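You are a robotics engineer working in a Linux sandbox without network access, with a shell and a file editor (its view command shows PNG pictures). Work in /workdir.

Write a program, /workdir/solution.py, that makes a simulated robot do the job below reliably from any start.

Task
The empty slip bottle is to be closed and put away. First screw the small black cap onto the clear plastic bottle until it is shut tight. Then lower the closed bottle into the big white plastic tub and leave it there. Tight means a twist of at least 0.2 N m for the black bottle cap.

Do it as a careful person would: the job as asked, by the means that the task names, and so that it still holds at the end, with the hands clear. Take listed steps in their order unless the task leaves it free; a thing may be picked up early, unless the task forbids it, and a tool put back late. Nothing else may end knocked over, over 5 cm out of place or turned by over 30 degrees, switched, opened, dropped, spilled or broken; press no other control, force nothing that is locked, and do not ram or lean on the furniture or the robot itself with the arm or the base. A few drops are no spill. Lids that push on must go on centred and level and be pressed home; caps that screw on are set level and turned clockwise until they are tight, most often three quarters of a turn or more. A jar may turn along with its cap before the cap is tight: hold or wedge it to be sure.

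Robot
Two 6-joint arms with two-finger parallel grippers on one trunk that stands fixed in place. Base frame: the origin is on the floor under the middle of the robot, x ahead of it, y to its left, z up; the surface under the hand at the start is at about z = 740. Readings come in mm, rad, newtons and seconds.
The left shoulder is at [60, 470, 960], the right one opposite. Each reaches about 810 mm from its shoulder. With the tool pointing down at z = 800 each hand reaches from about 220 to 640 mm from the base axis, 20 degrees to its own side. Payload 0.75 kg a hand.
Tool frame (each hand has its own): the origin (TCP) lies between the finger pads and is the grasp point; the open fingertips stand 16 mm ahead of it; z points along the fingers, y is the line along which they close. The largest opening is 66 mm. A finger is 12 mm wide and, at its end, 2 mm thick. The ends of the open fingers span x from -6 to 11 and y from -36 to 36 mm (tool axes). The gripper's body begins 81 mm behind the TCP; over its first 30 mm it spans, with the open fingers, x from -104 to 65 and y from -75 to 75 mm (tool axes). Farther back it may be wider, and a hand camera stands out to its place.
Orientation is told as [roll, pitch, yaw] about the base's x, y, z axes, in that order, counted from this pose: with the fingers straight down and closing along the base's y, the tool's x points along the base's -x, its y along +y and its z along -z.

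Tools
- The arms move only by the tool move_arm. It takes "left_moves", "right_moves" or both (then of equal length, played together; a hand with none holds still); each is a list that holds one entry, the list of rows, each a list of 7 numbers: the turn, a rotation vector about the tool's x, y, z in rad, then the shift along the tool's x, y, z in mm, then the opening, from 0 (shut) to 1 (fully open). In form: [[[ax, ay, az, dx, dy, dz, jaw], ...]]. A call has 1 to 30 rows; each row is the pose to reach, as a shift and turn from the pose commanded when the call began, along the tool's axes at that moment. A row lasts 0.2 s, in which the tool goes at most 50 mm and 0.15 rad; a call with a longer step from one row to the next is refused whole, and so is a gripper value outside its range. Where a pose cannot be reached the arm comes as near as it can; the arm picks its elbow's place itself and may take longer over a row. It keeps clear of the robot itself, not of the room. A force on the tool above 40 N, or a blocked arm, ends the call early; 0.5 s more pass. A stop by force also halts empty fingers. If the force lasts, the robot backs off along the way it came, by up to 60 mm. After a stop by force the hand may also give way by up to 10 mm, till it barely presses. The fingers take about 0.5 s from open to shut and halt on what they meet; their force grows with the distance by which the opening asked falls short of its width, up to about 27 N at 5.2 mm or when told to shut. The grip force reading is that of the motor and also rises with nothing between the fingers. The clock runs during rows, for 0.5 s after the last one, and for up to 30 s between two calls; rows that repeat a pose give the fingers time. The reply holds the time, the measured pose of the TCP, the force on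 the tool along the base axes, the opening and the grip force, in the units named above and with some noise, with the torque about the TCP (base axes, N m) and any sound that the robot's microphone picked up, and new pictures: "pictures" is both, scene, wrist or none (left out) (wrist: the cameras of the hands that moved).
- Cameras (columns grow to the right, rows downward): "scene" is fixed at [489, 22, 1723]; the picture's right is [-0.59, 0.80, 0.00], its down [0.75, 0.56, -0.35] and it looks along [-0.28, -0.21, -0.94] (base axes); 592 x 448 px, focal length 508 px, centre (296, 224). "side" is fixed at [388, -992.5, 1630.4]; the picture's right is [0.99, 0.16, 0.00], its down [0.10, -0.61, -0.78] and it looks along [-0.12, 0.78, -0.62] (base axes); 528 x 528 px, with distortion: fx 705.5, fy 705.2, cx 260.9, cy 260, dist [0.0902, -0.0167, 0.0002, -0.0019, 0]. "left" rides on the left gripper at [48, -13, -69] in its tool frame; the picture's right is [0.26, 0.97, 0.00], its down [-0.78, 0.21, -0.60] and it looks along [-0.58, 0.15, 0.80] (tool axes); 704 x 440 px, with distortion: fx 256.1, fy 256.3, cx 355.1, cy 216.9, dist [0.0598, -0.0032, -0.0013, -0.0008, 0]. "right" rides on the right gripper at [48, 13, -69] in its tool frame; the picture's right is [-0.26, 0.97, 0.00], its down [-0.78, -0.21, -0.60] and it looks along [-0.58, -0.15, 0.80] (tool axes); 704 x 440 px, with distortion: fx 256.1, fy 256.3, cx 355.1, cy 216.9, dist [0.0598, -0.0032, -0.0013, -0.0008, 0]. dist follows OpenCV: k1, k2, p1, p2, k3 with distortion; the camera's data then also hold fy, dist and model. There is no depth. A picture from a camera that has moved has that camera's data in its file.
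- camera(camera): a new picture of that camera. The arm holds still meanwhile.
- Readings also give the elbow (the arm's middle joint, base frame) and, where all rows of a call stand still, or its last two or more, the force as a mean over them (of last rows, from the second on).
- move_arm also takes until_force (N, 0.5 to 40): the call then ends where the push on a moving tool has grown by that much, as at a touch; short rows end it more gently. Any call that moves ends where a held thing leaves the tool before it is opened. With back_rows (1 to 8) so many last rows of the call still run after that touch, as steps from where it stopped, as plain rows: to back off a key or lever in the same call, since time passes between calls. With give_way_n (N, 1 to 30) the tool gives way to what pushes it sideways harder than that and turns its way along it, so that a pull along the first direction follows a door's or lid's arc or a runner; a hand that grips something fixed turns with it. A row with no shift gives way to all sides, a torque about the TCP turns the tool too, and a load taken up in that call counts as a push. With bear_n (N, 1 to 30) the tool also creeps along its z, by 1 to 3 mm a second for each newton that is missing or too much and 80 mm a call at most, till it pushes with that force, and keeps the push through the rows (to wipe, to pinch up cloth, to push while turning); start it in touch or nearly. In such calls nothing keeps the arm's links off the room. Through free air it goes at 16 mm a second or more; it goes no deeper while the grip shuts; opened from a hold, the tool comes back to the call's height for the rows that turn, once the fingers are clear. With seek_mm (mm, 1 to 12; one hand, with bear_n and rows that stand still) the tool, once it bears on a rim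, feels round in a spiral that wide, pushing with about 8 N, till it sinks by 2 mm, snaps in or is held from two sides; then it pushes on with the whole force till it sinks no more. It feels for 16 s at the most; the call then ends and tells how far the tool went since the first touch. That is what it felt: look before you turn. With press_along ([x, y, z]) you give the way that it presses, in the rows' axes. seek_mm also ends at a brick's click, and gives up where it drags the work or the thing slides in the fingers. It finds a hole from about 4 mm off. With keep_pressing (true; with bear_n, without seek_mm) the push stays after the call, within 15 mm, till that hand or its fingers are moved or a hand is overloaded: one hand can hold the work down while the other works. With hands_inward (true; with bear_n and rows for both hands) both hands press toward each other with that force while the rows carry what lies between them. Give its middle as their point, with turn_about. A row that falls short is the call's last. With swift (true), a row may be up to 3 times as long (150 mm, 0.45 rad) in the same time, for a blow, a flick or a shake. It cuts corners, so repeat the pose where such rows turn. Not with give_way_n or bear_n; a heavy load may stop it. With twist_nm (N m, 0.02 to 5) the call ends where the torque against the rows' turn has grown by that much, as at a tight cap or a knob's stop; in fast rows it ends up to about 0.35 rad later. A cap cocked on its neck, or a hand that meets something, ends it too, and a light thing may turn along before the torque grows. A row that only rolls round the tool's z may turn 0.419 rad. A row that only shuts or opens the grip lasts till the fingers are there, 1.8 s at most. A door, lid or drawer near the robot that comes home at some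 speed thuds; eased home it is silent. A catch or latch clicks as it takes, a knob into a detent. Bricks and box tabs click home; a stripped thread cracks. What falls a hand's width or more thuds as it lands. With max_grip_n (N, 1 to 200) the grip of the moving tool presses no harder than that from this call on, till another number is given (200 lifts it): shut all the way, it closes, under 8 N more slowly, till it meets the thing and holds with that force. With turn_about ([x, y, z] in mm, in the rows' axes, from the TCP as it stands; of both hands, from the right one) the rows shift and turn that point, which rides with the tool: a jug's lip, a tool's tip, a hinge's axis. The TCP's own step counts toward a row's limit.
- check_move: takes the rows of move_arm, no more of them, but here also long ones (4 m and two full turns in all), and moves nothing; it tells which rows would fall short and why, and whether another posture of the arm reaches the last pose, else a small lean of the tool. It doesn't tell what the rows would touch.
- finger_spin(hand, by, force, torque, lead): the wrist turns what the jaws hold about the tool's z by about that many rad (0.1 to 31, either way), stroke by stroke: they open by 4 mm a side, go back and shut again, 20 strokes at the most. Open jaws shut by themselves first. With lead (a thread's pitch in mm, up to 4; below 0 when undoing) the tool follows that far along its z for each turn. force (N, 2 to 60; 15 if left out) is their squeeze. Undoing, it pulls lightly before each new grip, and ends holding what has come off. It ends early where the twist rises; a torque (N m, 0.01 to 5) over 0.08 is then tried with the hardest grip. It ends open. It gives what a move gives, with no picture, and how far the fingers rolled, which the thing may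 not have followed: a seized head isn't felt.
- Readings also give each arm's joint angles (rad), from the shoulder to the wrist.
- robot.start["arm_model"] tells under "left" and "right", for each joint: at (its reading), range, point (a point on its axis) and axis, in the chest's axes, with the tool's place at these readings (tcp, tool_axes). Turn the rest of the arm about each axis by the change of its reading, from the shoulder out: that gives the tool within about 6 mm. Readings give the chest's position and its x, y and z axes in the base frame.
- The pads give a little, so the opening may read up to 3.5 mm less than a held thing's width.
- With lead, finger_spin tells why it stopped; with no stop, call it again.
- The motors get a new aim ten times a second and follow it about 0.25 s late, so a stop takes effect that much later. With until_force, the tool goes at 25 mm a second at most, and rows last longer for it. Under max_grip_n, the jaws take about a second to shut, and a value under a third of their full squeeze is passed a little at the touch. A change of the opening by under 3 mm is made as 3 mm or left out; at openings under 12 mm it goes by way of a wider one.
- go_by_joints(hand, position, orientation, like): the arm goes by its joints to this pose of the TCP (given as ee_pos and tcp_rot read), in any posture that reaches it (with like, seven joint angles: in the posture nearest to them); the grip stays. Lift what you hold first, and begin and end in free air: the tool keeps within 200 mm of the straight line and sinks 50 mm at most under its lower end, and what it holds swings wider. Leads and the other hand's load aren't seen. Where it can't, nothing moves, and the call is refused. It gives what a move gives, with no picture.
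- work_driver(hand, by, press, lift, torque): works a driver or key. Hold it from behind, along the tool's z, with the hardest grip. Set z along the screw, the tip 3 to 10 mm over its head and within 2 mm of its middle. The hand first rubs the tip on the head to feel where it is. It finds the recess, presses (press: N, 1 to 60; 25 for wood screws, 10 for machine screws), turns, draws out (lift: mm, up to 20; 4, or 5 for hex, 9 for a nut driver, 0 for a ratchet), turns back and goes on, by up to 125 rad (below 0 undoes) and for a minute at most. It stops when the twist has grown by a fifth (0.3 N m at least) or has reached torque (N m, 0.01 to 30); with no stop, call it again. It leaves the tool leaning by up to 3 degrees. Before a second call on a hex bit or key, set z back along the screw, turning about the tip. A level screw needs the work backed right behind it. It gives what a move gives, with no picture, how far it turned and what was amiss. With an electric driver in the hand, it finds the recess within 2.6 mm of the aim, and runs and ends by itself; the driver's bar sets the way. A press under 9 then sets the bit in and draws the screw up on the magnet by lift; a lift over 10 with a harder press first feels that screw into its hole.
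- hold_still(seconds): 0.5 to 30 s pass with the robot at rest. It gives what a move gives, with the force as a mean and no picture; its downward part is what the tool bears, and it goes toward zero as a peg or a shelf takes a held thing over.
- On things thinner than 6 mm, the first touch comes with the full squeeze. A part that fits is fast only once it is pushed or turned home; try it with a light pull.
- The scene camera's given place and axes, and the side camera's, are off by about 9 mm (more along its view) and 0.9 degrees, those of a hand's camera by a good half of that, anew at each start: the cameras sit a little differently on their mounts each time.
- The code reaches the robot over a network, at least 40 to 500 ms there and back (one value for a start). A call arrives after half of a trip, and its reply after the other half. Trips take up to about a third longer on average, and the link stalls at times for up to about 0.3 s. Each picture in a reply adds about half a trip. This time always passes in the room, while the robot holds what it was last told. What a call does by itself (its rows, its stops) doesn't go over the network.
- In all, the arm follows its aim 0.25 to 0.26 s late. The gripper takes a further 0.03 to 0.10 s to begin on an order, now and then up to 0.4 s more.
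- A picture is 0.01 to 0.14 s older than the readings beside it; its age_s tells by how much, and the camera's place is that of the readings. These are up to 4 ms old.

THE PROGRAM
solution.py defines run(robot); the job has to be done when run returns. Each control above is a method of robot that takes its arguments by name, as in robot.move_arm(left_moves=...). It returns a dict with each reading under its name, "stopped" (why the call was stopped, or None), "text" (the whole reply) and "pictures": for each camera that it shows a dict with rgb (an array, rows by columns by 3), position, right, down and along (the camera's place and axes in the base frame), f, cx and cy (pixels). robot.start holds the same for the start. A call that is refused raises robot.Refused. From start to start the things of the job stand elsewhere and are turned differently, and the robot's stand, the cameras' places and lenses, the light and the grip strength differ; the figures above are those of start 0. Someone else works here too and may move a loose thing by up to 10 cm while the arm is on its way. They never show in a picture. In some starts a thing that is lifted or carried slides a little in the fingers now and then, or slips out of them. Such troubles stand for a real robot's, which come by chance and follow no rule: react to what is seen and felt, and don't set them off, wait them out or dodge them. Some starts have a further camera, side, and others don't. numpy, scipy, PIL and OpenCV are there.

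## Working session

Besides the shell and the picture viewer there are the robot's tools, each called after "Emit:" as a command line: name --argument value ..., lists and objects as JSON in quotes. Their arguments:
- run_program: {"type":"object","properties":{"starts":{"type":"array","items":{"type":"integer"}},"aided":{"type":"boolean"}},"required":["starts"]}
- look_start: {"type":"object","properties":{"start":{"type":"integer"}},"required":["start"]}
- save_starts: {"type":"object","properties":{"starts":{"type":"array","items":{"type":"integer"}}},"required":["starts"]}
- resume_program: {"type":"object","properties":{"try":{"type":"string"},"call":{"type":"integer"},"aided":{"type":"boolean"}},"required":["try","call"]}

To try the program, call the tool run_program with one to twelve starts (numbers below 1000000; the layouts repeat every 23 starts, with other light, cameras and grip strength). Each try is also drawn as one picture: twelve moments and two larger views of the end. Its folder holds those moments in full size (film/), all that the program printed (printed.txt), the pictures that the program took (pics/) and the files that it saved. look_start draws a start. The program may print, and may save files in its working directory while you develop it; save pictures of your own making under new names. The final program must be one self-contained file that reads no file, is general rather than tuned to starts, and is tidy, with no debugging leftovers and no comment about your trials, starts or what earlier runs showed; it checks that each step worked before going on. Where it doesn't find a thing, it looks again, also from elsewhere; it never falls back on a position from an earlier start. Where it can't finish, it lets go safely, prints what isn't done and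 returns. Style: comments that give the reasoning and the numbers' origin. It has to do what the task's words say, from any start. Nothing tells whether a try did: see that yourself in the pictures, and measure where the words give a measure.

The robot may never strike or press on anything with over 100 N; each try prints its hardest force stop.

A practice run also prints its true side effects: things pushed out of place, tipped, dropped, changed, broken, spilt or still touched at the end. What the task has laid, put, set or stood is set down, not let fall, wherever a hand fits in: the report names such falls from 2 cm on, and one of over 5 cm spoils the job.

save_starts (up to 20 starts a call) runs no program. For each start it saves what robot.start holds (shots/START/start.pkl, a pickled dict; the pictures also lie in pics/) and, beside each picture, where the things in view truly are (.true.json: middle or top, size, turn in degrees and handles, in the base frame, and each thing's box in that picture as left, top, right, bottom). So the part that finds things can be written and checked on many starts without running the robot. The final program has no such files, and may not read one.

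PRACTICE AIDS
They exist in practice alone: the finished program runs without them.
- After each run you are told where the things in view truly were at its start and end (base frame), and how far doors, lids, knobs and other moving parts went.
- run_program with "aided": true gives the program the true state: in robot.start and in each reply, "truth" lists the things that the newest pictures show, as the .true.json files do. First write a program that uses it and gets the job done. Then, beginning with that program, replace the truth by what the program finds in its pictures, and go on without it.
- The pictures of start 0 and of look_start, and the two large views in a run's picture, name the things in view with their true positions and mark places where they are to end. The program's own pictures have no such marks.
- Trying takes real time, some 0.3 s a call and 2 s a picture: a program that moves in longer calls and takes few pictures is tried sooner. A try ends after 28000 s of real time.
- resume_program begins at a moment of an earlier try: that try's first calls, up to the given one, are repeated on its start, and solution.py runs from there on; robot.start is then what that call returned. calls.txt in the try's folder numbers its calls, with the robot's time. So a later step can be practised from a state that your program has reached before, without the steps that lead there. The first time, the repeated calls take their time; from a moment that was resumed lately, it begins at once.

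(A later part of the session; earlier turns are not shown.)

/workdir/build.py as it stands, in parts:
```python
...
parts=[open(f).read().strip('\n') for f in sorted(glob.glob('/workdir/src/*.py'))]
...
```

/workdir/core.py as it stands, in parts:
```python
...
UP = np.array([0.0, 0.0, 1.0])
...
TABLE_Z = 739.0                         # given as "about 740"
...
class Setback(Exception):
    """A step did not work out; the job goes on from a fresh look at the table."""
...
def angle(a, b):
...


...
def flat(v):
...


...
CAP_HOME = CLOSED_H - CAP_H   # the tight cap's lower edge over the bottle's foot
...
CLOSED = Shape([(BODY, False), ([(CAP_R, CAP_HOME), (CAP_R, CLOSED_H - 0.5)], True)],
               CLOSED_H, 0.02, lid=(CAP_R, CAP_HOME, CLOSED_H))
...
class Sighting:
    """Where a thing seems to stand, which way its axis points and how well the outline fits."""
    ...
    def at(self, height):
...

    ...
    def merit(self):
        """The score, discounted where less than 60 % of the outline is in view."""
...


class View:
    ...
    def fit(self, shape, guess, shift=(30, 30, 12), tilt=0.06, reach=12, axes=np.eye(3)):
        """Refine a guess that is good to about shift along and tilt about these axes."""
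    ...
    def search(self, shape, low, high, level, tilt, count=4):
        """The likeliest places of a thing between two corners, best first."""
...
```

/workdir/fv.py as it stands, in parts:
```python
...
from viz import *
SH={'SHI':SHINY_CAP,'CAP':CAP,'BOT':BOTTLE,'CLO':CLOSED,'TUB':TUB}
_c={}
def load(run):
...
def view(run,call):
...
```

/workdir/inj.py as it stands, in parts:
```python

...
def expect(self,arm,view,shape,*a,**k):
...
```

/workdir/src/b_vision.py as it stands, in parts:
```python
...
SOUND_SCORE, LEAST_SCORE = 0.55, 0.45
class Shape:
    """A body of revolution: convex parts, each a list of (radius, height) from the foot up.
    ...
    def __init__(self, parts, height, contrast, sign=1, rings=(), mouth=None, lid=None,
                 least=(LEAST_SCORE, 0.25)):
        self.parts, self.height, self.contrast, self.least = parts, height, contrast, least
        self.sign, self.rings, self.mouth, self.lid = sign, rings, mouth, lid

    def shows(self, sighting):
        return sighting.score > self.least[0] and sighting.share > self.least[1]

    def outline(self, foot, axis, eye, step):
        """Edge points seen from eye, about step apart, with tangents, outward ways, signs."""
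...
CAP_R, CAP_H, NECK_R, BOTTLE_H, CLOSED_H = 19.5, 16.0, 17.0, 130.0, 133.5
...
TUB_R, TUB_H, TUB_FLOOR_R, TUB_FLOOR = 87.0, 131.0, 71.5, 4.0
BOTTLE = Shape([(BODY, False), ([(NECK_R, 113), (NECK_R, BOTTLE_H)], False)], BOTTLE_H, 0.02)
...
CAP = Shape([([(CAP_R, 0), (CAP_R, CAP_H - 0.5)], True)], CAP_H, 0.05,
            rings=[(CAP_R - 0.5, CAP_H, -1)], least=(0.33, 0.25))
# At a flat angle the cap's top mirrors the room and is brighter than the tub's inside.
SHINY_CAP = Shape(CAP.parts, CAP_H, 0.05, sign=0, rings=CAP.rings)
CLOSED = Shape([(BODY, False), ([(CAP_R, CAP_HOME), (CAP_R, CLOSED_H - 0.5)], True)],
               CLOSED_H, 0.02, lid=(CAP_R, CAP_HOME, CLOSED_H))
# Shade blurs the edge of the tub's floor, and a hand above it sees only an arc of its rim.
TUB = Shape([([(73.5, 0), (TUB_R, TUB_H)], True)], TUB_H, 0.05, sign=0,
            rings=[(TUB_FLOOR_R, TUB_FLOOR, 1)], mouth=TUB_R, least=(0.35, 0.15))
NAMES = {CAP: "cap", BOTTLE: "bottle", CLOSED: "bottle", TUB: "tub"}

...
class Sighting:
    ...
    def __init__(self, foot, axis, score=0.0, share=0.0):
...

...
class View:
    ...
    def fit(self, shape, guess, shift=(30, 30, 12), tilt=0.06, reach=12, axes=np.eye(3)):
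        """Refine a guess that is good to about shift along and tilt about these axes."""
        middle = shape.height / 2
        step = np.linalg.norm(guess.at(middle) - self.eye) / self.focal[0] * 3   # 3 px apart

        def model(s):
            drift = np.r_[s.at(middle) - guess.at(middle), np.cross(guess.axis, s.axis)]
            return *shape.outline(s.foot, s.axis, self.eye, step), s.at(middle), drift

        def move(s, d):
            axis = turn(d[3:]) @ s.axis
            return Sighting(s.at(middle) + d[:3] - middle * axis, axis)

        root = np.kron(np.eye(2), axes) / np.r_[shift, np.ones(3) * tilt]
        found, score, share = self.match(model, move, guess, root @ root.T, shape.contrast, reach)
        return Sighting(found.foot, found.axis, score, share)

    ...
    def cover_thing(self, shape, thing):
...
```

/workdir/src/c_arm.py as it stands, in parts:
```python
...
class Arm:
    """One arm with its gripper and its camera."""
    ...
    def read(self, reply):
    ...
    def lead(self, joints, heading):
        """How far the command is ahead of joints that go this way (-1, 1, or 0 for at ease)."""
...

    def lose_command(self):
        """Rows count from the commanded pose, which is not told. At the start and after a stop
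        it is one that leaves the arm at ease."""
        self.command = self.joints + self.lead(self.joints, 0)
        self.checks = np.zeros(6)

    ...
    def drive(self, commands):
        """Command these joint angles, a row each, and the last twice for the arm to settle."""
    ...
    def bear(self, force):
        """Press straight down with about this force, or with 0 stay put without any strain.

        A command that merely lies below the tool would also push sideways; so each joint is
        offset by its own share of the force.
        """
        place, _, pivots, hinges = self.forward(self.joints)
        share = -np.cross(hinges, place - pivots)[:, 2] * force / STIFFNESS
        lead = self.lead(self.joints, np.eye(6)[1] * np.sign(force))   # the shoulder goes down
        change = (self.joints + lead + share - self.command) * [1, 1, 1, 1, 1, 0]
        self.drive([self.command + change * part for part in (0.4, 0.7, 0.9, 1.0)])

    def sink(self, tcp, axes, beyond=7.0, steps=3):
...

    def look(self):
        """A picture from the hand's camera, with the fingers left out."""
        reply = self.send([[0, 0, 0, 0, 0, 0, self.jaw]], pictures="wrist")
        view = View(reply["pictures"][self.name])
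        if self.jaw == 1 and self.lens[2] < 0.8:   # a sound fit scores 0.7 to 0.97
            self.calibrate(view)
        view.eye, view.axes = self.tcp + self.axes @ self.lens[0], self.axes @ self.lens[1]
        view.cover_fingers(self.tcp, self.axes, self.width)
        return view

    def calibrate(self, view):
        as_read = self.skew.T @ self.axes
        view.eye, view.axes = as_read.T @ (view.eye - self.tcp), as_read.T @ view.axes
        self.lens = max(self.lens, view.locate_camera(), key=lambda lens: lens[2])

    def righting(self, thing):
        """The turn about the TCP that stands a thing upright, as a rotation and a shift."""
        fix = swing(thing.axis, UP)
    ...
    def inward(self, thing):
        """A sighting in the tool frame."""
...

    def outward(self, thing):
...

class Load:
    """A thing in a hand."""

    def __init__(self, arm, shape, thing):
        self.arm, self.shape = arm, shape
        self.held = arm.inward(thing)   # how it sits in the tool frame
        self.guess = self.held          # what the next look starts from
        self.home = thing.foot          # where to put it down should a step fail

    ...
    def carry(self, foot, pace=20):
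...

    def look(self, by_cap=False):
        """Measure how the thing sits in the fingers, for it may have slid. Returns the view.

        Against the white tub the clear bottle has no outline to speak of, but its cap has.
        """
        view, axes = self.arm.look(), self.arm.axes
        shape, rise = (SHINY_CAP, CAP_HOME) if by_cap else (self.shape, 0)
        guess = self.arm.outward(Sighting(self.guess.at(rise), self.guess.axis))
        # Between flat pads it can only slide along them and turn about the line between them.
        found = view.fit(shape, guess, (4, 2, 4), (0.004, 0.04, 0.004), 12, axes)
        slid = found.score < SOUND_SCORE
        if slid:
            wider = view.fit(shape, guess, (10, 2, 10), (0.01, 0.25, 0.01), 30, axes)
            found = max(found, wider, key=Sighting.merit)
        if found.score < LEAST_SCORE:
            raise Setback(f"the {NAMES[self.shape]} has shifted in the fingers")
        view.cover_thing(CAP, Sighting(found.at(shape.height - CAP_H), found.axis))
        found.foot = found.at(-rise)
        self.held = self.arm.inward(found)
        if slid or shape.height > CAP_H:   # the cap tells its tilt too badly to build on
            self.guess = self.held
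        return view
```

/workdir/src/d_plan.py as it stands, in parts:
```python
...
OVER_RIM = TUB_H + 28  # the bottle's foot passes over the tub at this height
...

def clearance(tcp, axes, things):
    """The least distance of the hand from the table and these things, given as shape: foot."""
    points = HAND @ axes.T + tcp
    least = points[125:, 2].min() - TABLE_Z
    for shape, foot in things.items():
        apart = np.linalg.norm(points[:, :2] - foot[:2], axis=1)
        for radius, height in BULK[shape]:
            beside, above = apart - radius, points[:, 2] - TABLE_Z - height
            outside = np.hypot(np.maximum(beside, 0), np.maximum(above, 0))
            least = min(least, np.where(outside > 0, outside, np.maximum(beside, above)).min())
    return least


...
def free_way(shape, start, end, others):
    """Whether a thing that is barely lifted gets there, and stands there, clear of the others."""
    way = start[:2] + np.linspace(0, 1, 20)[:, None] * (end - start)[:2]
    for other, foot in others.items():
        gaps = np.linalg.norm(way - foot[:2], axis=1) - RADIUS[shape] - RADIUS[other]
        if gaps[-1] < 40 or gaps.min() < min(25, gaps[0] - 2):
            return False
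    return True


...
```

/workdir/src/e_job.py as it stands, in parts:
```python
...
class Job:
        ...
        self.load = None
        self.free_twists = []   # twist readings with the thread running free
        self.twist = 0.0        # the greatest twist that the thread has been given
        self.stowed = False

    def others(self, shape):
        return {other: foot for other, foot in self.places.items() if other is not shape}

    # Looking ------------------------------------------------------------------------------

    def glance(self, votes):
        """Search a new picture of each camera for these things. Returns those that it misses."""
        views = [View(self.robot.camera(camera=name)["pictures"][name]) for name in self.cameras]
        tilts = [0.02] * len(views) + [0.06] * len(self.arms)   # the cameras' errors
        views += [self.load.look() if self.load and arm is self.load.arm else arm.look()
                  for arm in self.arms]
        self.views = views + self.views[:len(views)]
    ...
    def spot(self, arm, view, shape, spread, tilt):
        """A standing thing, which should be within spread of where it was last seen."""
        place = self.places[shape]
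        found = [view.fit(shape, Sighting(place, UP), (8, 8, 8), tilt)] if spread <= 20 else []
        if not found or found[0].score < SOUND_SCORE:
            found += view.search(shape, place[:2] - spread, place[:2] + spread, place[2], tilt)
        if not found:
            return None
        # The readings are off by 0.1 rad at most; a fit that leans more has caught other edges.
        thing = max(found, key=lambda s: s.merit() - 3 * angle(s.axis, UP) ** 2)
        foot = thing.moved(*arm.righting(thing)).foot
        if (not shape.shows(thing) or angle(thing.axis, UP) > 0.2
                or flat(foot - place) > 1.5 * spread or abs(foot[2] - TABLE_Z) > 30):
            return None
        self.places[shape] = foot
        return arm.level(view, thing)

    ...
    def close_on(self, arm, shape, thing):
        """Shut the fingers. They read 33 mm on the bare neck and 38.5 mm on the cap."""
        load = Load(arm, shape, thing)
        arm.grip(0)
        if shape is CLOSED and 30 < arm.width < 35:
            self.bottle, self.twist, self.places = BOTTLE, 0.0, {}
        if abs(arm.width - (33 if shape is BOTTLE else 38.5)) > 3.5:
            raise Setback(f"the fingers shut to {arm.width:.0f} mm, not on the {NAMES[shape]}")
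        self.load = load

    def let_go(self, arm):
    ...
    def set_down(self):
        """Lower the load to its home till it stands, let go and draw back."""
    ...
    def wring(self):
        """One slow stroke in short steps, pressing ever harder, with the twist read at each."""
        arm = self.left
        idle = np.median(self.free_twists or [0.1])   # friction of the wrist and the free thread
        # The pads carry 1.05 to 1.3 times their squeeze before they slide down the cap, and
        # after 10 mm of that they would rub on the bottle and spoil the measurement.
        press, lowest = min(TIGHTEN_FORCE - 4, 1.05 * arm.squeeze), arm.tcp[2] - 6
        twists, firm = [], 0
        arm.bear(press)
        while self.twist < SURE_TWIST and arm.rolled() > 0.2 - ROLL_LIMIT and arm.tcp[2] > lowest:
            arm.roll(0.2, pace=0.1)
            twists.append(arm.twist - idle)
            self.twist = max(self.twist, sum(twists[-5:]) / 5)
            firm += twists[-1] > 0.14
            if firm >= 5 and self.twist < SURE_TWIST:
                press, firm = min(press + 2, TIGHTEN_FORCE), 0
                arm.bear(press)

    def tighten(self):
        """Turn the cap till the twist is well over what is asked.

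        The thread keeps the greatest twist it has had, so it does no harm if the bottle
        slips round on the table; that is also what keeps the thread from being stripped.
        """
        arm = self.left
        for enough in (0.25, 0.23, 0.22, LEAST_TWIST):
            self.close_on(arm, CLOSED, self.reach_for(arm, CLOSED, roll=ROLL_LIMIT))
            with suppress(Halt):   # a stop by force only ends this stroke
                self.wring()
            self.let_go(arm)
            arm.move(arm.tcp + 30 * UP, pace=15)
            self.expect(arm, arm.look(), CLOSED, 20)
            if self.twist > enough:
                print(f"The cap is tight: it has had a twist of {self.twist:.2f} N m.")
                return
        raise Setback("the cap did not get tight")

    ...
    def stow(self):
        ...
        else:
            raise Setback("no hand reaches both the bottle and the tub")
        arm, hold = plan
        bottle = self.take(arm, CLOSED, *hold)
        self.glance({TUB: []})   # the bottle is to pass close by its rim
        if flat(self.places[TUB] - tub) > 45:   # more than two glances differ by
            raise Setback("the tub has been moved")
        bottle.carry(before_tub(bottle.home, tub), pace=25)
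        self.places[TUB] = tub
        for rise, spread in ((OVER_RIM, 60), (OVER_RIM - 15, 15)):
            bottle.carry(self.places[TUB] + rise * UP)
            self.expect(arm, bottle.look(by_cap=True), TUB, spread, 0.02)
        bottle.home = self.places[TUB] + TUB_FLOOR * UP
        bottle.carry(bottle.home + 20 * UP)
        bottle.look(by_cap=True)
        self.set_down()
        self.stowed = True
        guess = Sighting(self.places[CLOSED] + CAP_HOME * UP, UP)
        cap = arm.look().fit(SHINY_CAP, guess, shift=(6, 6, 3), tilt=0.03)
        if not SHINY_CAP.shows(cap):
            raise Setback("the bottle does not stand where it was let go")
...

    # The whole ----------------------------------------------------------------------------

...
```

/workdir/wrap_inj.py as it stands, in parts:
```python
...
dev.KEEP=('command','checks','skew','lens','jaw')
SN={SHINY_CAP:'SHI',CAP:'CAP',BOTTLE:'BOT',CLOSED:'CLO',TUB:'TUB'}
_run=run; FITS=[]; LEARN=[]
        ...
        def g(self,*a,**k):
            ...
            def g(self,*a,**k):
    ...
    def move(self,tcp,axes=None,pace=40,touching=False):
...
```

```bash
cd /workdir && cat > t11.py <<'E'
import pickle,glob,numpy as np
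np.set_printoptions(precision=1,suppress=True,linewidth=200)
lo=[]
for d in sorted(glob.glob('runs/01[578]_start*')+glob.glob('runs/02[2345]_start*')):
    try: log=pickle.load(open(d+'/log.pkl','rb'))[1]
    except Exception: continue
    for i,(n,kw,rep) in enumerate(log):
        if n=='move_arm' and (rep['stopped'] or (d.endswith('025_start165') and i==54)):
            p,q=log[i-1][2],log[i+1][2]
            print(d[5:],i+1,'left d',np.subtract(rep['left_ee_pos'],p['left_ee_pos']),'F',np.array(rep['left_ft_force']),'next d',np.subtract(q['left_ee_pos'],rep['left_ee_pos']),'right d',np.subtract(q['right_ee_pos'],p['right_ee_pos']))
    import re
    press=0
    for l in open(d+'/printed.txt'):
        m=re.search(r'\] bear ([\d.]+) F',l)
        if m: press=float(m.group(1))
        m=re.search(r'(roll|bear) .*?F \[(.*?)\]',l)
        if m and press>15 and not d.endswith('025_start165'): lo.append((float(m.group(2).split()[2])/press,press))
lo=np.array(sorted(lo)); print('lowest Fz/press',lo[:8].round(2).tolist(),len(lo))
E
python3 t11.py; cat > t12.py <<'E'
from fv import *
import glob,fv
np.set_printoptions(precision=1,suppress=True,linewidth=200)
for d in sorted(glob.glob('runs/024_start*')):
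    F=load(d[5:])[1]; c=[f[0] for f in F if f[1]=='SHI'][-1]
    v,its=view(d[5:],c); cap=its[-1][1]; p=cap.at(-CAP_HOME)
    f=max(v.search(CLOSED,p[:2]-45,p[:2]+45,p[2],.06),key=lambda s:s.merit()-3*angle(s.axis,UP)**2); g=v.fit(CLOSED,Sighting(p,UP),(8,8,8),.02)
    print(d[5:],f'search {f.score:.2f} cap off {f.at(CAP_HOME)-cap.foot} tilt {np.degrees(angle(f.axis,UP)):.1f} | fit {g.score:.2f} {g.at(CAP_HOME)-cap.foot} {np.degrees(angle(g.axis,UP)):.1f}'); fv._c.clear()
E
OMP_NUM_THREADS=1 python3 t12.py; awk '/DROPPED/{on=1} on' runs/025_start114/printed.txt | grep -E "spot CAP|load|sink|grip|Setback" | sed -E 's/ skew.* cap / cap /' | cut -c1-170 | head -16
```

```text
015_start23 59 left d [ 0.2 -0.1  0.3] F [ 3.5 -3.4  1.5] next d [0. 0. 0.] right d [-0.1  0.   0. ]
017_start27 71 left d [ 0.2 -0.1  0.4] F [-7.4  9.3 -2.6] next d [ 0.1 -0.2  0.2] right d [ 0.  -0.1  0.1]
017_start27 96 left d [-0.1  0.1  0.5] F [-10.7  14.4  -3.3] next d [0.  0.  0.1] right d [0. 0. 0.]
017_start35 91 left d [0.4 0.5 0.7] F [ 4.  -7.3  4.2] next d [0.  0.1 0.1] right d [-0.1  0.   0. ]
025_start165 55 left d [-0.5 -0.5  0.5] F [-3.9  6.5 -1.1] next d [0.5 0.3 0.1] right d [0.  0.  0.1]
lowest Fz/press [[0.62, 28.0], [0.67, 28.0], [0.71, 27.0], [0.73, 27.0], [0.74, 27.0], [0.76, 28.78], [0.77, 28.0], [0.77, 27.0]] 770
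024_start114 search 0.67 cap off [ 1.  -0.  -1.8] tilt 6.9 | fit 0.49 [ 1.5 -0.1 -3.7] 0.8
024_start115 search 0.68 cap off [ 0.5  0.  -0.3] tilt 6.9 | fit 0.59 [ 3.7  0.6 -6.3] 1.2
024_start116 search 0.65 cap off [ 0.5  0.3 -1.8] tilt 1.7 | fit 0.64 [ 0.8  0.3 -2.7] 1.3
024_start117 search 0.37 cap off [ 16.2 -31.5  11.6] tilt 0.7 | fit 0.55 [ 2.7  2.2 -5.9] 0.6
024_start118 search 0.65 cap off [ 1.   0.6 -2.6] tilt 1.3 | fit 0.65 [ 1.3  0.7 -3. ] 1.2
024_start119 search 0.59 cap off [ 1.6  0.6 -1.5] tilt 5.1 | fit 0.56 [ 1.   0.3 -1.1] 1.3
024_start120 search 0.34 cap off [11.9 -8.1  4.1] tilt 2.9 | fit 0.67 [ 1.4 -0.1 -2.8] 2.4
024_start121 search 0.44 cap off [ 2.  -0.1 -3.8] tilt 3.0 | fit 0.49 [ 1.6  0.  -3.6] 0.5
024_start122 search 0.71 cap off [ 0.9 -0.2 -1. ] tilt 5.9 | fit 0.74 [ 0.9 -0.1 -1.7] 3.5
024_start123 search 0.65 cap off [ 0.4  0.2 -0.1] tilt 5.5 | fit 0.62 [ 1.1  0.4 -2.3] 1.3
024_start124 search 0.64 cap off [ 1.   0.3 -1.4] tilt 6.7 | fit 0.62 [ 1.7  0.4 -3.6] 1.3
024_start125 search 0.54 cap off [ 3.7  1.3 -3. ] tilt 4.8 | fit 0.55 [ 1.3  0.3 -1.1] 1.2
Setback: injected slip
  [24] grip l 66.0 -> 65.9 0.1N
  [34] l spot CAP [355.5 138.1 742. ] tool [ -1.7 -18.1 188.9] tilt [0.8 1.3] s0.58/1.00 cap [358.0, 142.0, 747.0] t0
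  [36] l spot CAP [354.3 136.6 739.8] tool [ -2.7  -4.5 114.1] tilt [ 0.3 -0.5] s0.63/1.00 cap [358.0, 142.0, 747.0] t0
  [38] l spot CAP [354.  133.5 738.4] tool [-3.5 -1.6 53.8] tilt [ 0.2 -0.5] s0.68/1.00 cap [358.0, 142.0, 747.0] t0
  [40] l spot CAP [353.5 132.1 738. ] tool [-2.   0.3 21.5] tilt [-0.2 -0.2] s0.65/1.00 cap [358.0, 142.0, 747.0] t0
  [41] grip l 0 -> 38.9 32.3N
  [43] load CAP tool [-2.3  0.  20.9] tilt [-0.2 -0.3] s0.92/0.72 w38.9
  [47] load CAP tool [-5.2  0.3 20.7] tilt [-0.3  2.7] s0.94/0.73 w38.2
Setback: the cap sits askew in the fingers
  [53] load CAP tool [-5.7  0.1 21. ] tilt [-0.1  1.1] s0.88/0.72 w38.2
  [57] sink True miss [ 0.6 -1.9 -0.1] F [ 1.  -2.2 14.6]
  [59] grip l 66.0 -> 65.9 0.0N
  [71] l spot CAP [376.1 114.9 741.2] tool [  3.8 -10.1 188.2] tilt [-1.   0.5] s0.51/1.00 cap [379.0, 125.0, 747.0] t0
  [73] l spot CAP [375.6 115.7 738.9] tool [  1.5   0.2 111.5] tilt [-0.1 -0.3] s0.63/1.00 cap [379.0, 125.0, 747.0] t0
  [75] l spot CAP [375.2 116.4 738.6] tool [ 0.  0. 52.] tilt [ 0.5 -1.6] s0.69/1.00 cap [379.0, 125.0, 747.0] t0
```

```bash
cd /workdir && cp -r src old/src_025 && python3 - <<'E'
def sub(f,a,b,n=1):
    s=open(f).read(); assert s.count(a)==n,(f,a,s.count(a))
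    open(f,'w').write(s.replace(a,b))
V='src/b_vision.py'; A='src/c_arm.py'; P='src/d_plan.py'; J='src/e_job.py'
# --- a press that is lost without notice
sub(A,'''    def lose_command(self):
        """Rows count from the commanded pose, which is not told. At the start and after a stop
        it is one that leaves the arm at ease."""
        self.command = self.joints + self.lead(self.joints, 0)
''','''    def lose_command(self, heading=0):
        """Rows count from the commanded pose, which is not told. At the start and after a stop
        it is one that leaves the arm at ease; after a free move it leads by the friction."""
        self.command = self.joints + self.lead(self.joints, heading)
''')
sub(A,'''        self.drive([self.command + change * part for part in (0.4, 0.7, 0.9, 1.0)])
''','''        before = self.joints
        self.drive([self.command + change * part for part in (0.4, 0.7, 0.9, 1.0)])
        if self.tcp[2] > place[2] + 4:   # the robot had already eased off by itself
            self.lose_command(np.sign(self.joints - before))
''')
sub(J,'''            arm.roll(0.2, pace=0.1)
''','''            arm.roll(0.2, pace=0.1)
            if arm.force[2] < press / 3:   # an overload between two calls is not reported
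                arm.lose_command()
                return
''')
sub(J,'''            with suppress(Halt):   # a stop by force only ends this stroke
                self.wring()
            self.let_go(arm)
            arm.move(arm.tcp + 30 * UP, pace=15)
''','''            standing = arm.tcp[2]
            with suppress(Halt):   # a stop by force only ends this stroke
                self.wring()
            arm.bear(0)
            if arm.tcp[2] > standing + 4:   # after an overload the hand may lift the bottle
                self.set_down()
            else:
                self.let_go(arm)
                arm.move(arm.tcp + 30 * UP, pace=15)
''')
# --- the bottle as it shows in the tub
sub(V,'''# At a flat angle the cap's top mirrors the room and is brighter than the tub's inside.
SHINY_CAP = Shape(CAP.parts, CAP_H, 0.05, sign=0, rings=CAP.rings)
''','')
sub(V,'''               CLOSED_H, 0.02, lid=(CAP_R, CAP_HOME, CLOSED_H))
''','''               CLOSED_H, 0.02, lid=(CAP_R, CAP_HOME, CLOSED_H))
# Against the white tub the closed bottle shows only by its cap, whose top mirrors the room
# and may be brighter or darker than what lies behind it.
CAP_ON_TOP = Shape(CLOSED.parts[1:], CLOSED_H, 0.05, sign=0, rings=[(CAP_R - 0.5, CLOSED_H, -1)])
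''')
sub(V,'        middle = shape.height / 2\n','        middle = shape.middle\n')
sub(V,'''        self.sign, self.rings, self.mouth, self.lid = sign, rings, mouth, lid
''','''        self.sign, self.rings, self.mouth, self.lid = sign, rings, mouth, lid
        self.middle = (min(z for part, _ in parts for _, z in part) + height) / 2
''')
s=open(A).read(); i=s.index('    def look(self, by_cap=False):')
open(A,'w').write(s[:i]+'''    def look(self):
        """Measure how the thing sits in the fingers, for it may have slid. Returns the view."""
        view, axes, guess = self.arm.look(), self.arm.axes, self.arm.outward(self.guess)
        # Between flat pads it can only slide along them and turn about the line between them.
        found = view.fit(self.outline, guess, (4, 2, 4), (0.004, 0.04, 0.004), 12, axes)
        slid = found.score < SOUND_SCORE
        if slid:
            wider = view.fit(self.outline, guess, (10, 2, 10), (0.01, 0.25, 0.01), 30, axes)
            found = max(found, wider, key=Sighting.merit)
        if found.score < LEAST_SCORE:
            raise Setback(f"the {NAMES[self.shape]} has shifted in the fingers")
        view.cover_thing(CAP, Sighting(found.at(self.shape.height - CAP_H), found.axis))
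        self.held = self.arm.inward(found)
        if slid or self.outline in (BOTTLE, CLOSED):   # a cap's tilt is too unsure to build on
            self.guess = self.held
        return view
''')
sub(A,'''    def __init__(self, arm, shape, thing):
        self.arm, self.shape = arm, shape
''','''    def __init__(self, arm, shape, outline, thing):
        self.arm, self.shape, self.outline = arm, shape, outline
''')
sub(P,'''def clearance(tcp, axes, things):
''','''def in_tub(place, tub):
    """The middles of bottle and tub are at most 39 mm apart inside, at least 106 outside."""
    return flat(place - tub) < 65


def clearance(tcp, axes, things):
''')
sub(P,'''            beside, above = apart - radius, points[:, 2] - TABLE_Z - height
''','''            beside, above = apart - radius, points[:, 2] - TABLE_Z - height
            if shape is TUB and in_tub(tcp, foot):
                beside = TUB_R - 4 - apart
''')
sub(P,'''        if gaps[-1] < 40 or gaps.min() < min(25, gaps[0] - 2):
''','''        walled = other is TUB and in_tub(start, foot)
        if walled or gaps[-1] < 40 or gaps.min() < min(25, gaps[0] - 2):
''')
sub(J,'''    # Looking ---''','''    def outline(self, shape):
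        sunk = shape is CLOSED and in_tub(self.places[CLOSED], self.places[TUB])
        return CAP_ON_TOP if sunk else shape

    # Looking ---''')
sub(J,'''        place = self.places[shape]
        found = [view.fit(shape, Sighting(place, UP), (8, 8, 8), tilt)] if spread <= 20 else []
        if not found or found[0].score < SOUND_SCORE:
            found += view.search(shape, place[:2] - spread, place[:2] + spread, place[2], tilt)
''','''        place, outline = self.places[shape], self.outline(shape)
        found = [view.fit(outline, Sighting(place, UP), (8, 8, 8), tilt)] if spread <= 20 else []
        if not found or found[0].score < SOUND_SCORE:
            found += view.search(outline, place[:2] - spread, place[:2] + spread, place[2], tilt)
''')
sub(J,'if (not shape.shows(thing)','if (not outline.shows(thing)')
sub(J,'load = Load(arm, shape, thing)','load = Load(arm, shape, self.outline(shape), thing)')
s=open(J).read(); i=s.index('        self.places[TUB] = tub\n'); j=s.index('    # The whole ---')
open(J,'w').write(s[:i]+'''        self.places[TUB], bottle.outline = tub, CAP_ON_TOP
        for rise, spread in ((OVER_RIM, 60), (OVER_RIM - 15, 15)):
            bottle.carry(self.places[TUB] + rise * UP)
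            self.expect(arm, bottle.look(), TUB, spread, 0.02)
        bottle.home = self.places[TUB] + TUB_FLOOR * UP
        bottle.carry(bottle.home + 20 * UP)
        bottle.look()
        self.set_down()
        self.expect(arm, arm.look(), CLOSED, 15, 0.02)
        self.stowed = True
        print("The closed bottle stands in the tub.")

'''+s[j:])
E
sed -i "s/SHINY_CAP:'SHI'/CAP_ON_TOP:'TOP'/" wrap.py; sed -i "s/'SHI':SHINY_CAP/'TOP':CAP_ON_TOP/" fv.py
grep -n "SHINY\|by_cap" src/*.py wrap.py
cat >> inj.py <<'E'
_bear,_roll=Arm.bear,Arm.roll; cnt=[0]
def silent(arm):
    # the robot eases off, and the program's idea of the command stays as it was
    done.append(1); c=arm.command.copy(); _bear(arm,0); arm.command=c; print('SILENT RESET')
def roll(self,by,pace=.4):
    if CASE=='silentroll' and pace==.1 and not done:
        cnt[0]+=1
        if cnt[0]==2: silent(self)
    return _roll(self,by,pace)
def bear(self,f):
    if f>20: cnt.append(1)
    if CASE=='silentend' and f==0 and len(cnt)>1 and not done: silent(self)
    return _bear(self,f)
Arm.bear,Arm.roll=bear,roll
E
cat inj.py wrap.py > wrap_inj.py; rm -f claim/*; echo "['silentend']" > cases.txt; python3 build.py wrap_inj.py; python3 -c "import core"
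```

```text
(no output)
```

Emit:
run_program --starts '[165]' --aided true

```text
start 165: the program ran to its end; ended at 200 s after 114 calls; force stops 2, the hardest at 40 N; side effects: none; picture: runs/026_start165/film.png
truly, at the start (base frame, mm): slip bottle middle [384.0, 29.0, 804.0], turned -80.0 degrees; reclaim tub middle [405.0, -182.0, 805.0], turned 145.0 degrees; black bottle cap middle [360.0, 140.0, 747.0], turned -90.0 degrees; wire scoring tool middle [473.0, 259.0, 746.0], turned -86.0 degrees; wooden spoon middle [512.0, 400.0, 747.0], turned -89.0 degrees
truly, at the end (base frame, mm): slip bottle middle [402.0, -180.0, 808.0], turned -163.0 degrees; reclaim tub middle [405.0, -182.0, 805.0], turned 145.0 degrees; black bottle cap middle [402.0, -180.0, 869.0], turned -26.0 degrees; slip brush middle [468.0, 470.0, 746.0], turned -93.0 degrees; wire scoring tool middle [473.0, 259.0, 746.0], turned -86.0 degrees; wooden spoon middle [512.0, 400.0, 747.0], turned -89.0 degrees
```

```bash
cd /workdir && cat cases.txt && ls runs | tail -20 && cat runs/026_start165/printed.txt | tail -80
```

```text
['silentend']
023_start113
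024_start114
024_start115
024_start116
024_start117
024_start118
024_start119
024_start120
024_start121
024_start122
024_start123
024_start124
024_start125
025_start114
025_start119
025_start137
025_start142
025_start160
025_start165
026_start165
  [16] l spot CAP [359.3 139.  739.4] tool [-1.  -0.2 18.5] tilt [ 0.9 -2.1] s0.78/1.00 skew [1.1 1.2] tcp [359.  139.1 757.9] rel -10 bot [384.0, 29.0, 804.0] y-80 t0 cap [360.0, 140.0, 747.0] t0
  [17] grip l 0 -> 38.4 27.1N
  [19] load CAP tool [-1.  -0.2 17.3] tilt [ 0.9 -2. ] s0.95/0.72 w38.4
  [23] load CAP tool [-1.9  0.1 17.4] tilt [0.9 0.5] s0.83/0.71 w38.1
  [23] l spot BOT [383.8  28.1 738.7] tool [ -9.    8.7 190.4] tilt [-0.9 -1. ] s0.93/0.69 skew [0.3 0.2] tcp [390.9  24.2 929.3] rel 131 bot [384.0, 29.0, 804.0] y-80 t0 cap [391.0, 27.0, 920.0] t1
  [25] load CAP tool [-1.9  0.  17.4] tilt [0.8 0.3] s0.83/0.72 w38.1
  [25] l spot BOT [383.8  28.2 739. ] tool [ -1.1   0.5 165.7] tilt [-0.2  0.2] s0.92/0.68 skew [0.3 0.2] tcp [384.3  26.7 904.6] rel 130 bot [384.0, 29.0, 804.0] y-80 t0 cap [384.0, 30.0, 895.0] t1
  [27] load CAP tool [-1.9  0.1 17.4] tilt [0.9 0.7] s0.84/0.71 w38.1
  [27] l spot BOT [383.7  28.3 738.7] tool [ -1.4   0.4 160.9] tilt [-0.1  0. ] s0.93/0.65 skew [0.3 0.2] tcp [384.2  26.8 899.6] rel 130 bot [384.0, 29.0, 804.0] y-80 t0 cap [384.0, 30.0, 890.0] t1
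  [29] load CAP tool [-1.9  0.1 17.4] tilt [0.9 0.5] s0.81/0.71 w38.1
  [29] l spot BOT [383.7  28.4 738.9] tool [ -0.3   0.1 151.6] tilt [-0.1  0.3] s0.91/0.63 skew [0.4 0.3] tcp [383.9  27.3 890.5] rel 130 bot [384.0, 29.0, 804.0] y-80 t0 cap [384.0, 30.0, 881.0] t1
  [30] sink True miss [ 0.3  0.  -0.4] F [ 5.7 -6.3 13.5]
  [31] bear 12.0 F [-11.5  15.9  10.7] tcp [384.8  26.5 877.7]
[31] t=66.0 run_down [] {}
  [32] roll 2.22 T 0.07 F [ 6.8 -9.5 16.8] tcp [383.9  26.4 877.2] w38.1 rel 98 bot [385.0, 30.0, 804.0] y-81 t1 cap [385.0, 29.0, 868.0] t1
  [33] roll 1.61 T 0.06 F [ 4.7 -6.7 16.3] tcp [383.8  26.7 876.7] w38.1 rel 66 bot [386.0, 29.0, 804.0] y-84 t0 cap [386.0, 29.0, 868.0] t1
  [34] roll 1.02 T 0.10 F [ 4.8 -5.7 16.6] tcp [384.2  27.4 876.6] w38.1 rel 33 bot [387.0, 29.0, 804.0] y-85 t0 cap [386.0, 29.0, 867.0] t0
  [35] roll 0.42 T 0.09 F [-4.4  6.7 12.9] tcp [384.7  28.3 876.3] w38.1 rel -1 bot [387.0, 28.0, 804.0] y-85 t0 cap [387.0, 28.0, 867.0] t0
  [36] roll -0.18 T 0.06 F [-1.3  3.1 12.4] tcp [385.3  28.6 875.8] w38.1 rel -36 bot [387.0, 28.0, 804.0] y-85 t0 cap [386.0, 28.0, 867.0] t0
  [37] roll -0.78 T 0.08 F [-4.2  7.7 10.7] tcp [385.9  29.  875.5] w38.1 rel -69 bot [386.0, 28.0, 804.0] y-86 t0 cap [386.0, 28.0, 866.0] t0
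  [38] roll -1.38 T 0.09 F [ 1.3 -0.1 12.5] tcp [386.2  28.7 875.2] w38.1 rel -102 bot [385.0, 29.0, 804.0] y-87 t0 cap [385.0, 29.0, 866.0] t0
  [39] roll -1.98 T 0.09 F [ 6.1 -6.6 11.4] tcp [386.3  28.  874.8] w38.1 rel -136 bot [385.0, 29.0, 804.0] y-88 t0 cap [385.0, 29.0, 866.0] t0
  [40] roll -2.58 T 0.03 F [ 4.9 -5.4 13.5] tcp [385.7  27.2 874.5] w38.1 rel -170 bot [385.0, 29.0, 804.0] y-88 t0 cap [384.0, 29.0, 865.0] t0
  [41] roll -2.80 T 0.05 F [ 3.1 -3.9 12.3] tcp [385.4  27.  874.3] w38.1 rel 177 bot [384.0, 29.0, 804.0] y-88 t0 cap [384.0, 29.0, 865.0] t0
  [42] bear 0 F [ 3.4 -3.1 -1.1] tcp [385.4  27.  874.6]
  [43] grip l 66.0 -> 66.0 0.0N
[44] t=80.5 tighten [] {}
[44] t=80.5 reach_for ['left', 'CLO'] {'roll': 2.8}
  [47] l spot CLO [383.7  28.7 739. ] tool [ -5.8   2.9 194.9] tilt [-0.2 -0.8] s0.95/1.00 skew [-0.1  0.4] tcp [386.6  26.3 934. ] rel 177 bot [385.0, 30.0, 804.0] y-89 t0 cap [385.0, 30.0, 865.0] t0
  [49] l spot CLO [383.9  28.8 739.2] tool [ -0.1  -1.4 164.8] tilt [0.1 0. ] s0.92/1.00 skew [-0.   0.5] tcp [382.9  28.3 904. ] rel 177 bot [385.0, 30.0, 804.0] y-89 t0 cap [385.0, 30.0, 865.0] t0
  [51] l spot CLO [384.   28.9 739.2] tool [ -0.7  -0.6 137.7] tilt [-0.  -0.1] s0.90/1.00 skew [0.1 0.4] tcp [383.5  28.2 876.9] rel 177 bot [385.0, 30.0, 804.0] y-89 t0 cap [385.0, 30.0, 865.0] t0
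  [52] grip l 0 -> 38.8 26.1N
  [53] bear 27.0 F [ 5.8 -6.3 28.8] tcp [383.7  28.7 875.8]
SILENT RESET
  [56] bear 0 F [ 2.6 -3.7  2.1] tcp [383.7  28.7 876.1]
  [57] bear 0 F [ 2.1 -2.8  0.9] tcp [383.7  28.8 876.1]
  [58] grip l 66.0 -> 65.8 0.0N
  [60] l spot CLO [383.9  28.8 739.1] tool [  1.2  -0.8 163.1] tilt [0.1 0.2] s0.93/1.00 skew [0.1 0.4] tcp [383.4  29.2 902.2] rel 167 bot [384.0, 30.0, 804.0] y-89 t0 cap [384.0, 30.0, 865.0] t0
[60] t=106.3 reach_for ['left', 'CLO'] {'roll': 2.8}
  [63] l spot CLO [383.5  28.3 738.7] tool [  0.2  -0.  205. ] tilt [ 0.1 -0. ] s0.95/1.00 skew [-0.1  0.5] tcp [383.9  28.8 943.7] rel 167 bot [384.0, 30.0, 804.0] y-89 t0 cap [384.0, 30.0, 865.0] t0
  [65] l spot CLO [383.7  28.6 738.8] tool [  1.3  -0.7 163.1] tilt [0.1 0.1] s0.92/1.00 skew [0.  0.4] tcp [383.   29.4 901.9] rel 167 bot [384.0, 30.0, 804.0] y-89 t0 cap [384.0, 30.0, 865.0] t0
  [67] l spot CLO [383.7  28.9 739.1] tool [  0.4  -0.6 135.3] tilt [0.  0.1] s0.90/1.00 skew [0.1 0.5] tcp [383.1  28.9 874.4] rel 167 bot [384.0, 30.0, 804.0] y-89 t0 cap [384.0, 30.0, 865.0] t0
  [68] grip l 0 -> 38.1 27.1N
  [69] bear 27.0 F [-3.9  5.8 25.3] tcp [383.1  29.1 873.5]
  [70] roll 2.62 T 0.11 F [-3.2  3.8 25.4] tcp [383.1  29.5 873.4] w38.1 rel 156 bot [384.0, 30.0, 804.0] y-89 t0 cap [383.0, 30.0, 865.0] t0
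  [71] roll 2.42 T 0.27 F [  8.6 -12.1  29.6] tcp [383.3  29.7 873.3] w38.1 rel 146 bot [384.0, 30.0, 804.0] y-90 t0 cap [383.0, 30.0, 864.0] t0
  [72] roll 2.23 T 0.38 F [  9.9 -12.4  29.3] tcp [383.3  29.9 873.2] w38.1 rel 138 bot [383.0, 30.0, 804.0] y-93 t0 cap [383.0, 30.0, 864.0] t0
  [73] roll 2.03 T 0.34 F [-1.5  3.  25.8] tcp [383.4  30.  873.2] w38.1 rel 136 bot [383.0, 30.0, 804.0] y-103 t0 cap [383.0, 30.0, 864.0] t0
  [74] roll 1.83 T 0.33 F [-1.5  2.6 27. ] tcp [384.   30.3 873. ] w38.1 rel 137 bot [384.0, 31.0, 804.0] y-115 t0 cap [384.0, 31.0, 864.0] t0
  [75] roll 1.63 T 0.31 F [-2.4  3.  24.9] tcp [384.4  30.6 873. ] w38.1 rel 136 bot [384.0, 31.0, 804.0] y-126 t0 cap [384.0, 31.0, 864.0] t0
  [77] bear 0 F [-5.8  8.6 -2.2] tcp [384.4  30.6 873.8]
  [78] bear 0 F [ 2.1 -2.7 -0.3] tcp [384.5  30.6 873.9]
  [79] grip l 66.0 -> 66.0 0.0N
  [81] l spot CLO [384.   30.6 738.7] tool [  1.9  -1.9 161.6] tilt [0.6 0.5] s0.95/1.00 skew [0.2 0.4] tcp [384.1  31.  900.3] rel 136 bot [384.0, 31.0, 804.0] y-127 t0 cap [384.0, 31.0, 865.0] t0
The cap is tight: it has had a twist of 0.25 N m.
[81] t=135.9 stow [] {}
[81] t=135.9 take ['right', 'CLO', 0.26, 0] {}
[81] t=135.9 reach_for ['right', 'CLO', 0.26, 0] {}
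  [86] r spot CLO [384.4  31.7 733.8] tool [ 28.5  -8.3 196.3] tilt [ 2.6 14.6] s0.94/0.86 skew [1.9 1.9] tcp [372.9  12.5 931.1] rel 136 bot [384.0, 31.0, 804.0] y-127 t0 cap [384.0, 31.0, 865.0] t0
  [88] r spot CLO [385.3  30.8 734.4] tool [ 29.   -1.2 154.5] tilt [ 0.  14.4] s0.93/0.82 skew [2. 2.] tcp [378.6  22.4 891.3] rel 136 bot [384.0, 31.0, 804.0] y-127 t0 cap [384.0, 31.0, 865.0] t0
  [90] r spot CLO [385.5  30.4 734.6] tool [ 28.6  -0.9 130.3] tilt [ 0.1 14.2] s0.85/0.82 skew [1.9 2. ] tcp [382.4  26.9 867.9] rel 136 bot [384.0, 31.0, 804.0] y-127 t0 cap [384.0, 31.0, 865.0] t0
  [92] r spot CLO [385.3  30.4 734.3] tool [ 34.6  -0.6 151.1] tilt [ 0.2 14.9] s0.93/0.78 skew [1.9 2.1] tcp [382.1  25.6 889.2] rel 136 bot [384.0, 31.0, 804.0] y-127 t0 cap [384.0, 31.0, 865.0] t0
  [94] r spot CLO [385.4  30.1 734.8] tool [ 31.4   0.2 131.3] tilt [ 0.  14.6] s0.84/0.80 skew [2. 2.] tcp [384.   27.4 869.7] rel 136 bot [384.0, 31.0, 804.0] y-127 t0 cap [384.0, 31.0, 865.0] t0
  [95] grip r 0 -> 38.8 26.5N
  [97] load CLO tool [ 32.1  -0.1 132. ] tilt [-0.2 14.8] s0.88/0.61 w38.8
  [101] load CLO tool [ 32.4   0.3 131.8] tilt [-0.3 14.9] s0.90/0.60 w38.8
  [101] glance [] {'TUB': [418.0, -187.0]}
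  [104] load CLO tool [ 33.6   0.4 131.1] tilt [-0.3 15.4] s0.81/0.70 w38.8
  [104] r spot TUB [ 403.5 -185.8  736.2] tool [ 85.8   7.3 283.3] tilt [-0.5 15.3] s0.50/0.35 skew [2.2 1.8] tcp [ 412.2 -185.5 1032.2] rel 136 bot [414.0, -183.0, 965.0] y-148 t1 cap [413.0, -184.0, 1025.0] t1
  [106] load CLO tool [ 33.9   0.6 130.9] tilt [-0.3 15.5] s0.80/0.69 w38.8
  [106] r spot TUB [ 401.9 -184.4  735.6] tool [ 70.4   1.9 270.2] tilt [-0.1 14.8] s0.45/0.38 skew [2.2 2.3] tcp [ 401.1 -186.7 1014.8] rel 137 bot [403.0, -185.0, 948.0] y-150 t1 cap [402.0, -185.0, 1008.0] t1
  [108] load CLO tool [ 28.4   0.1 133. ] tilt [-0.2 13. ] s0.79/0.72 w38.8
[108] t=188.8 set_down [] {}
  [109] sink True miss [2.3 2.1 0.1] F [-10.  -11.2  10.1]
  [110] bear 0 F [1.4 1.6 0.8] tcp [ 401.6 -182.5  875.9]
  [111] grip r 66.0 -> 65.6 0.1N
  [113] r spot CLO [ 402.3 -179.   740.4] tool [ 32.5  -5.6 175.8] tilt [ 2.5 14.7] s0.93/1.00 skew [4.2 2.2] tcp [ 390.5 -186.   918.7] rel 137 bot [402.0, -180.0, 808.0] y-163 t0 cap [402.0, -180.0, 869.0] t0
The closed bottle stands in the tub.
END cpu 38 sounds []
                                                                                                                                                                                                                                                                                                                                                                                                                                                                                                                                                                                                                                                                                                                                                                                                                                                                                                                                                                                                                                                                                                                                                                                                                                                                                                                                                    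                                                                                                                                                                                                                                                                                                                                                                                                                                                                                                                                                                                                                                                                                                                                                                                                                                                                                                                                                                                                                                                                                                                                                                                                                                                                                                                                                                                                                                                                                                                                                                                                                                                                                                                                                                    
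```

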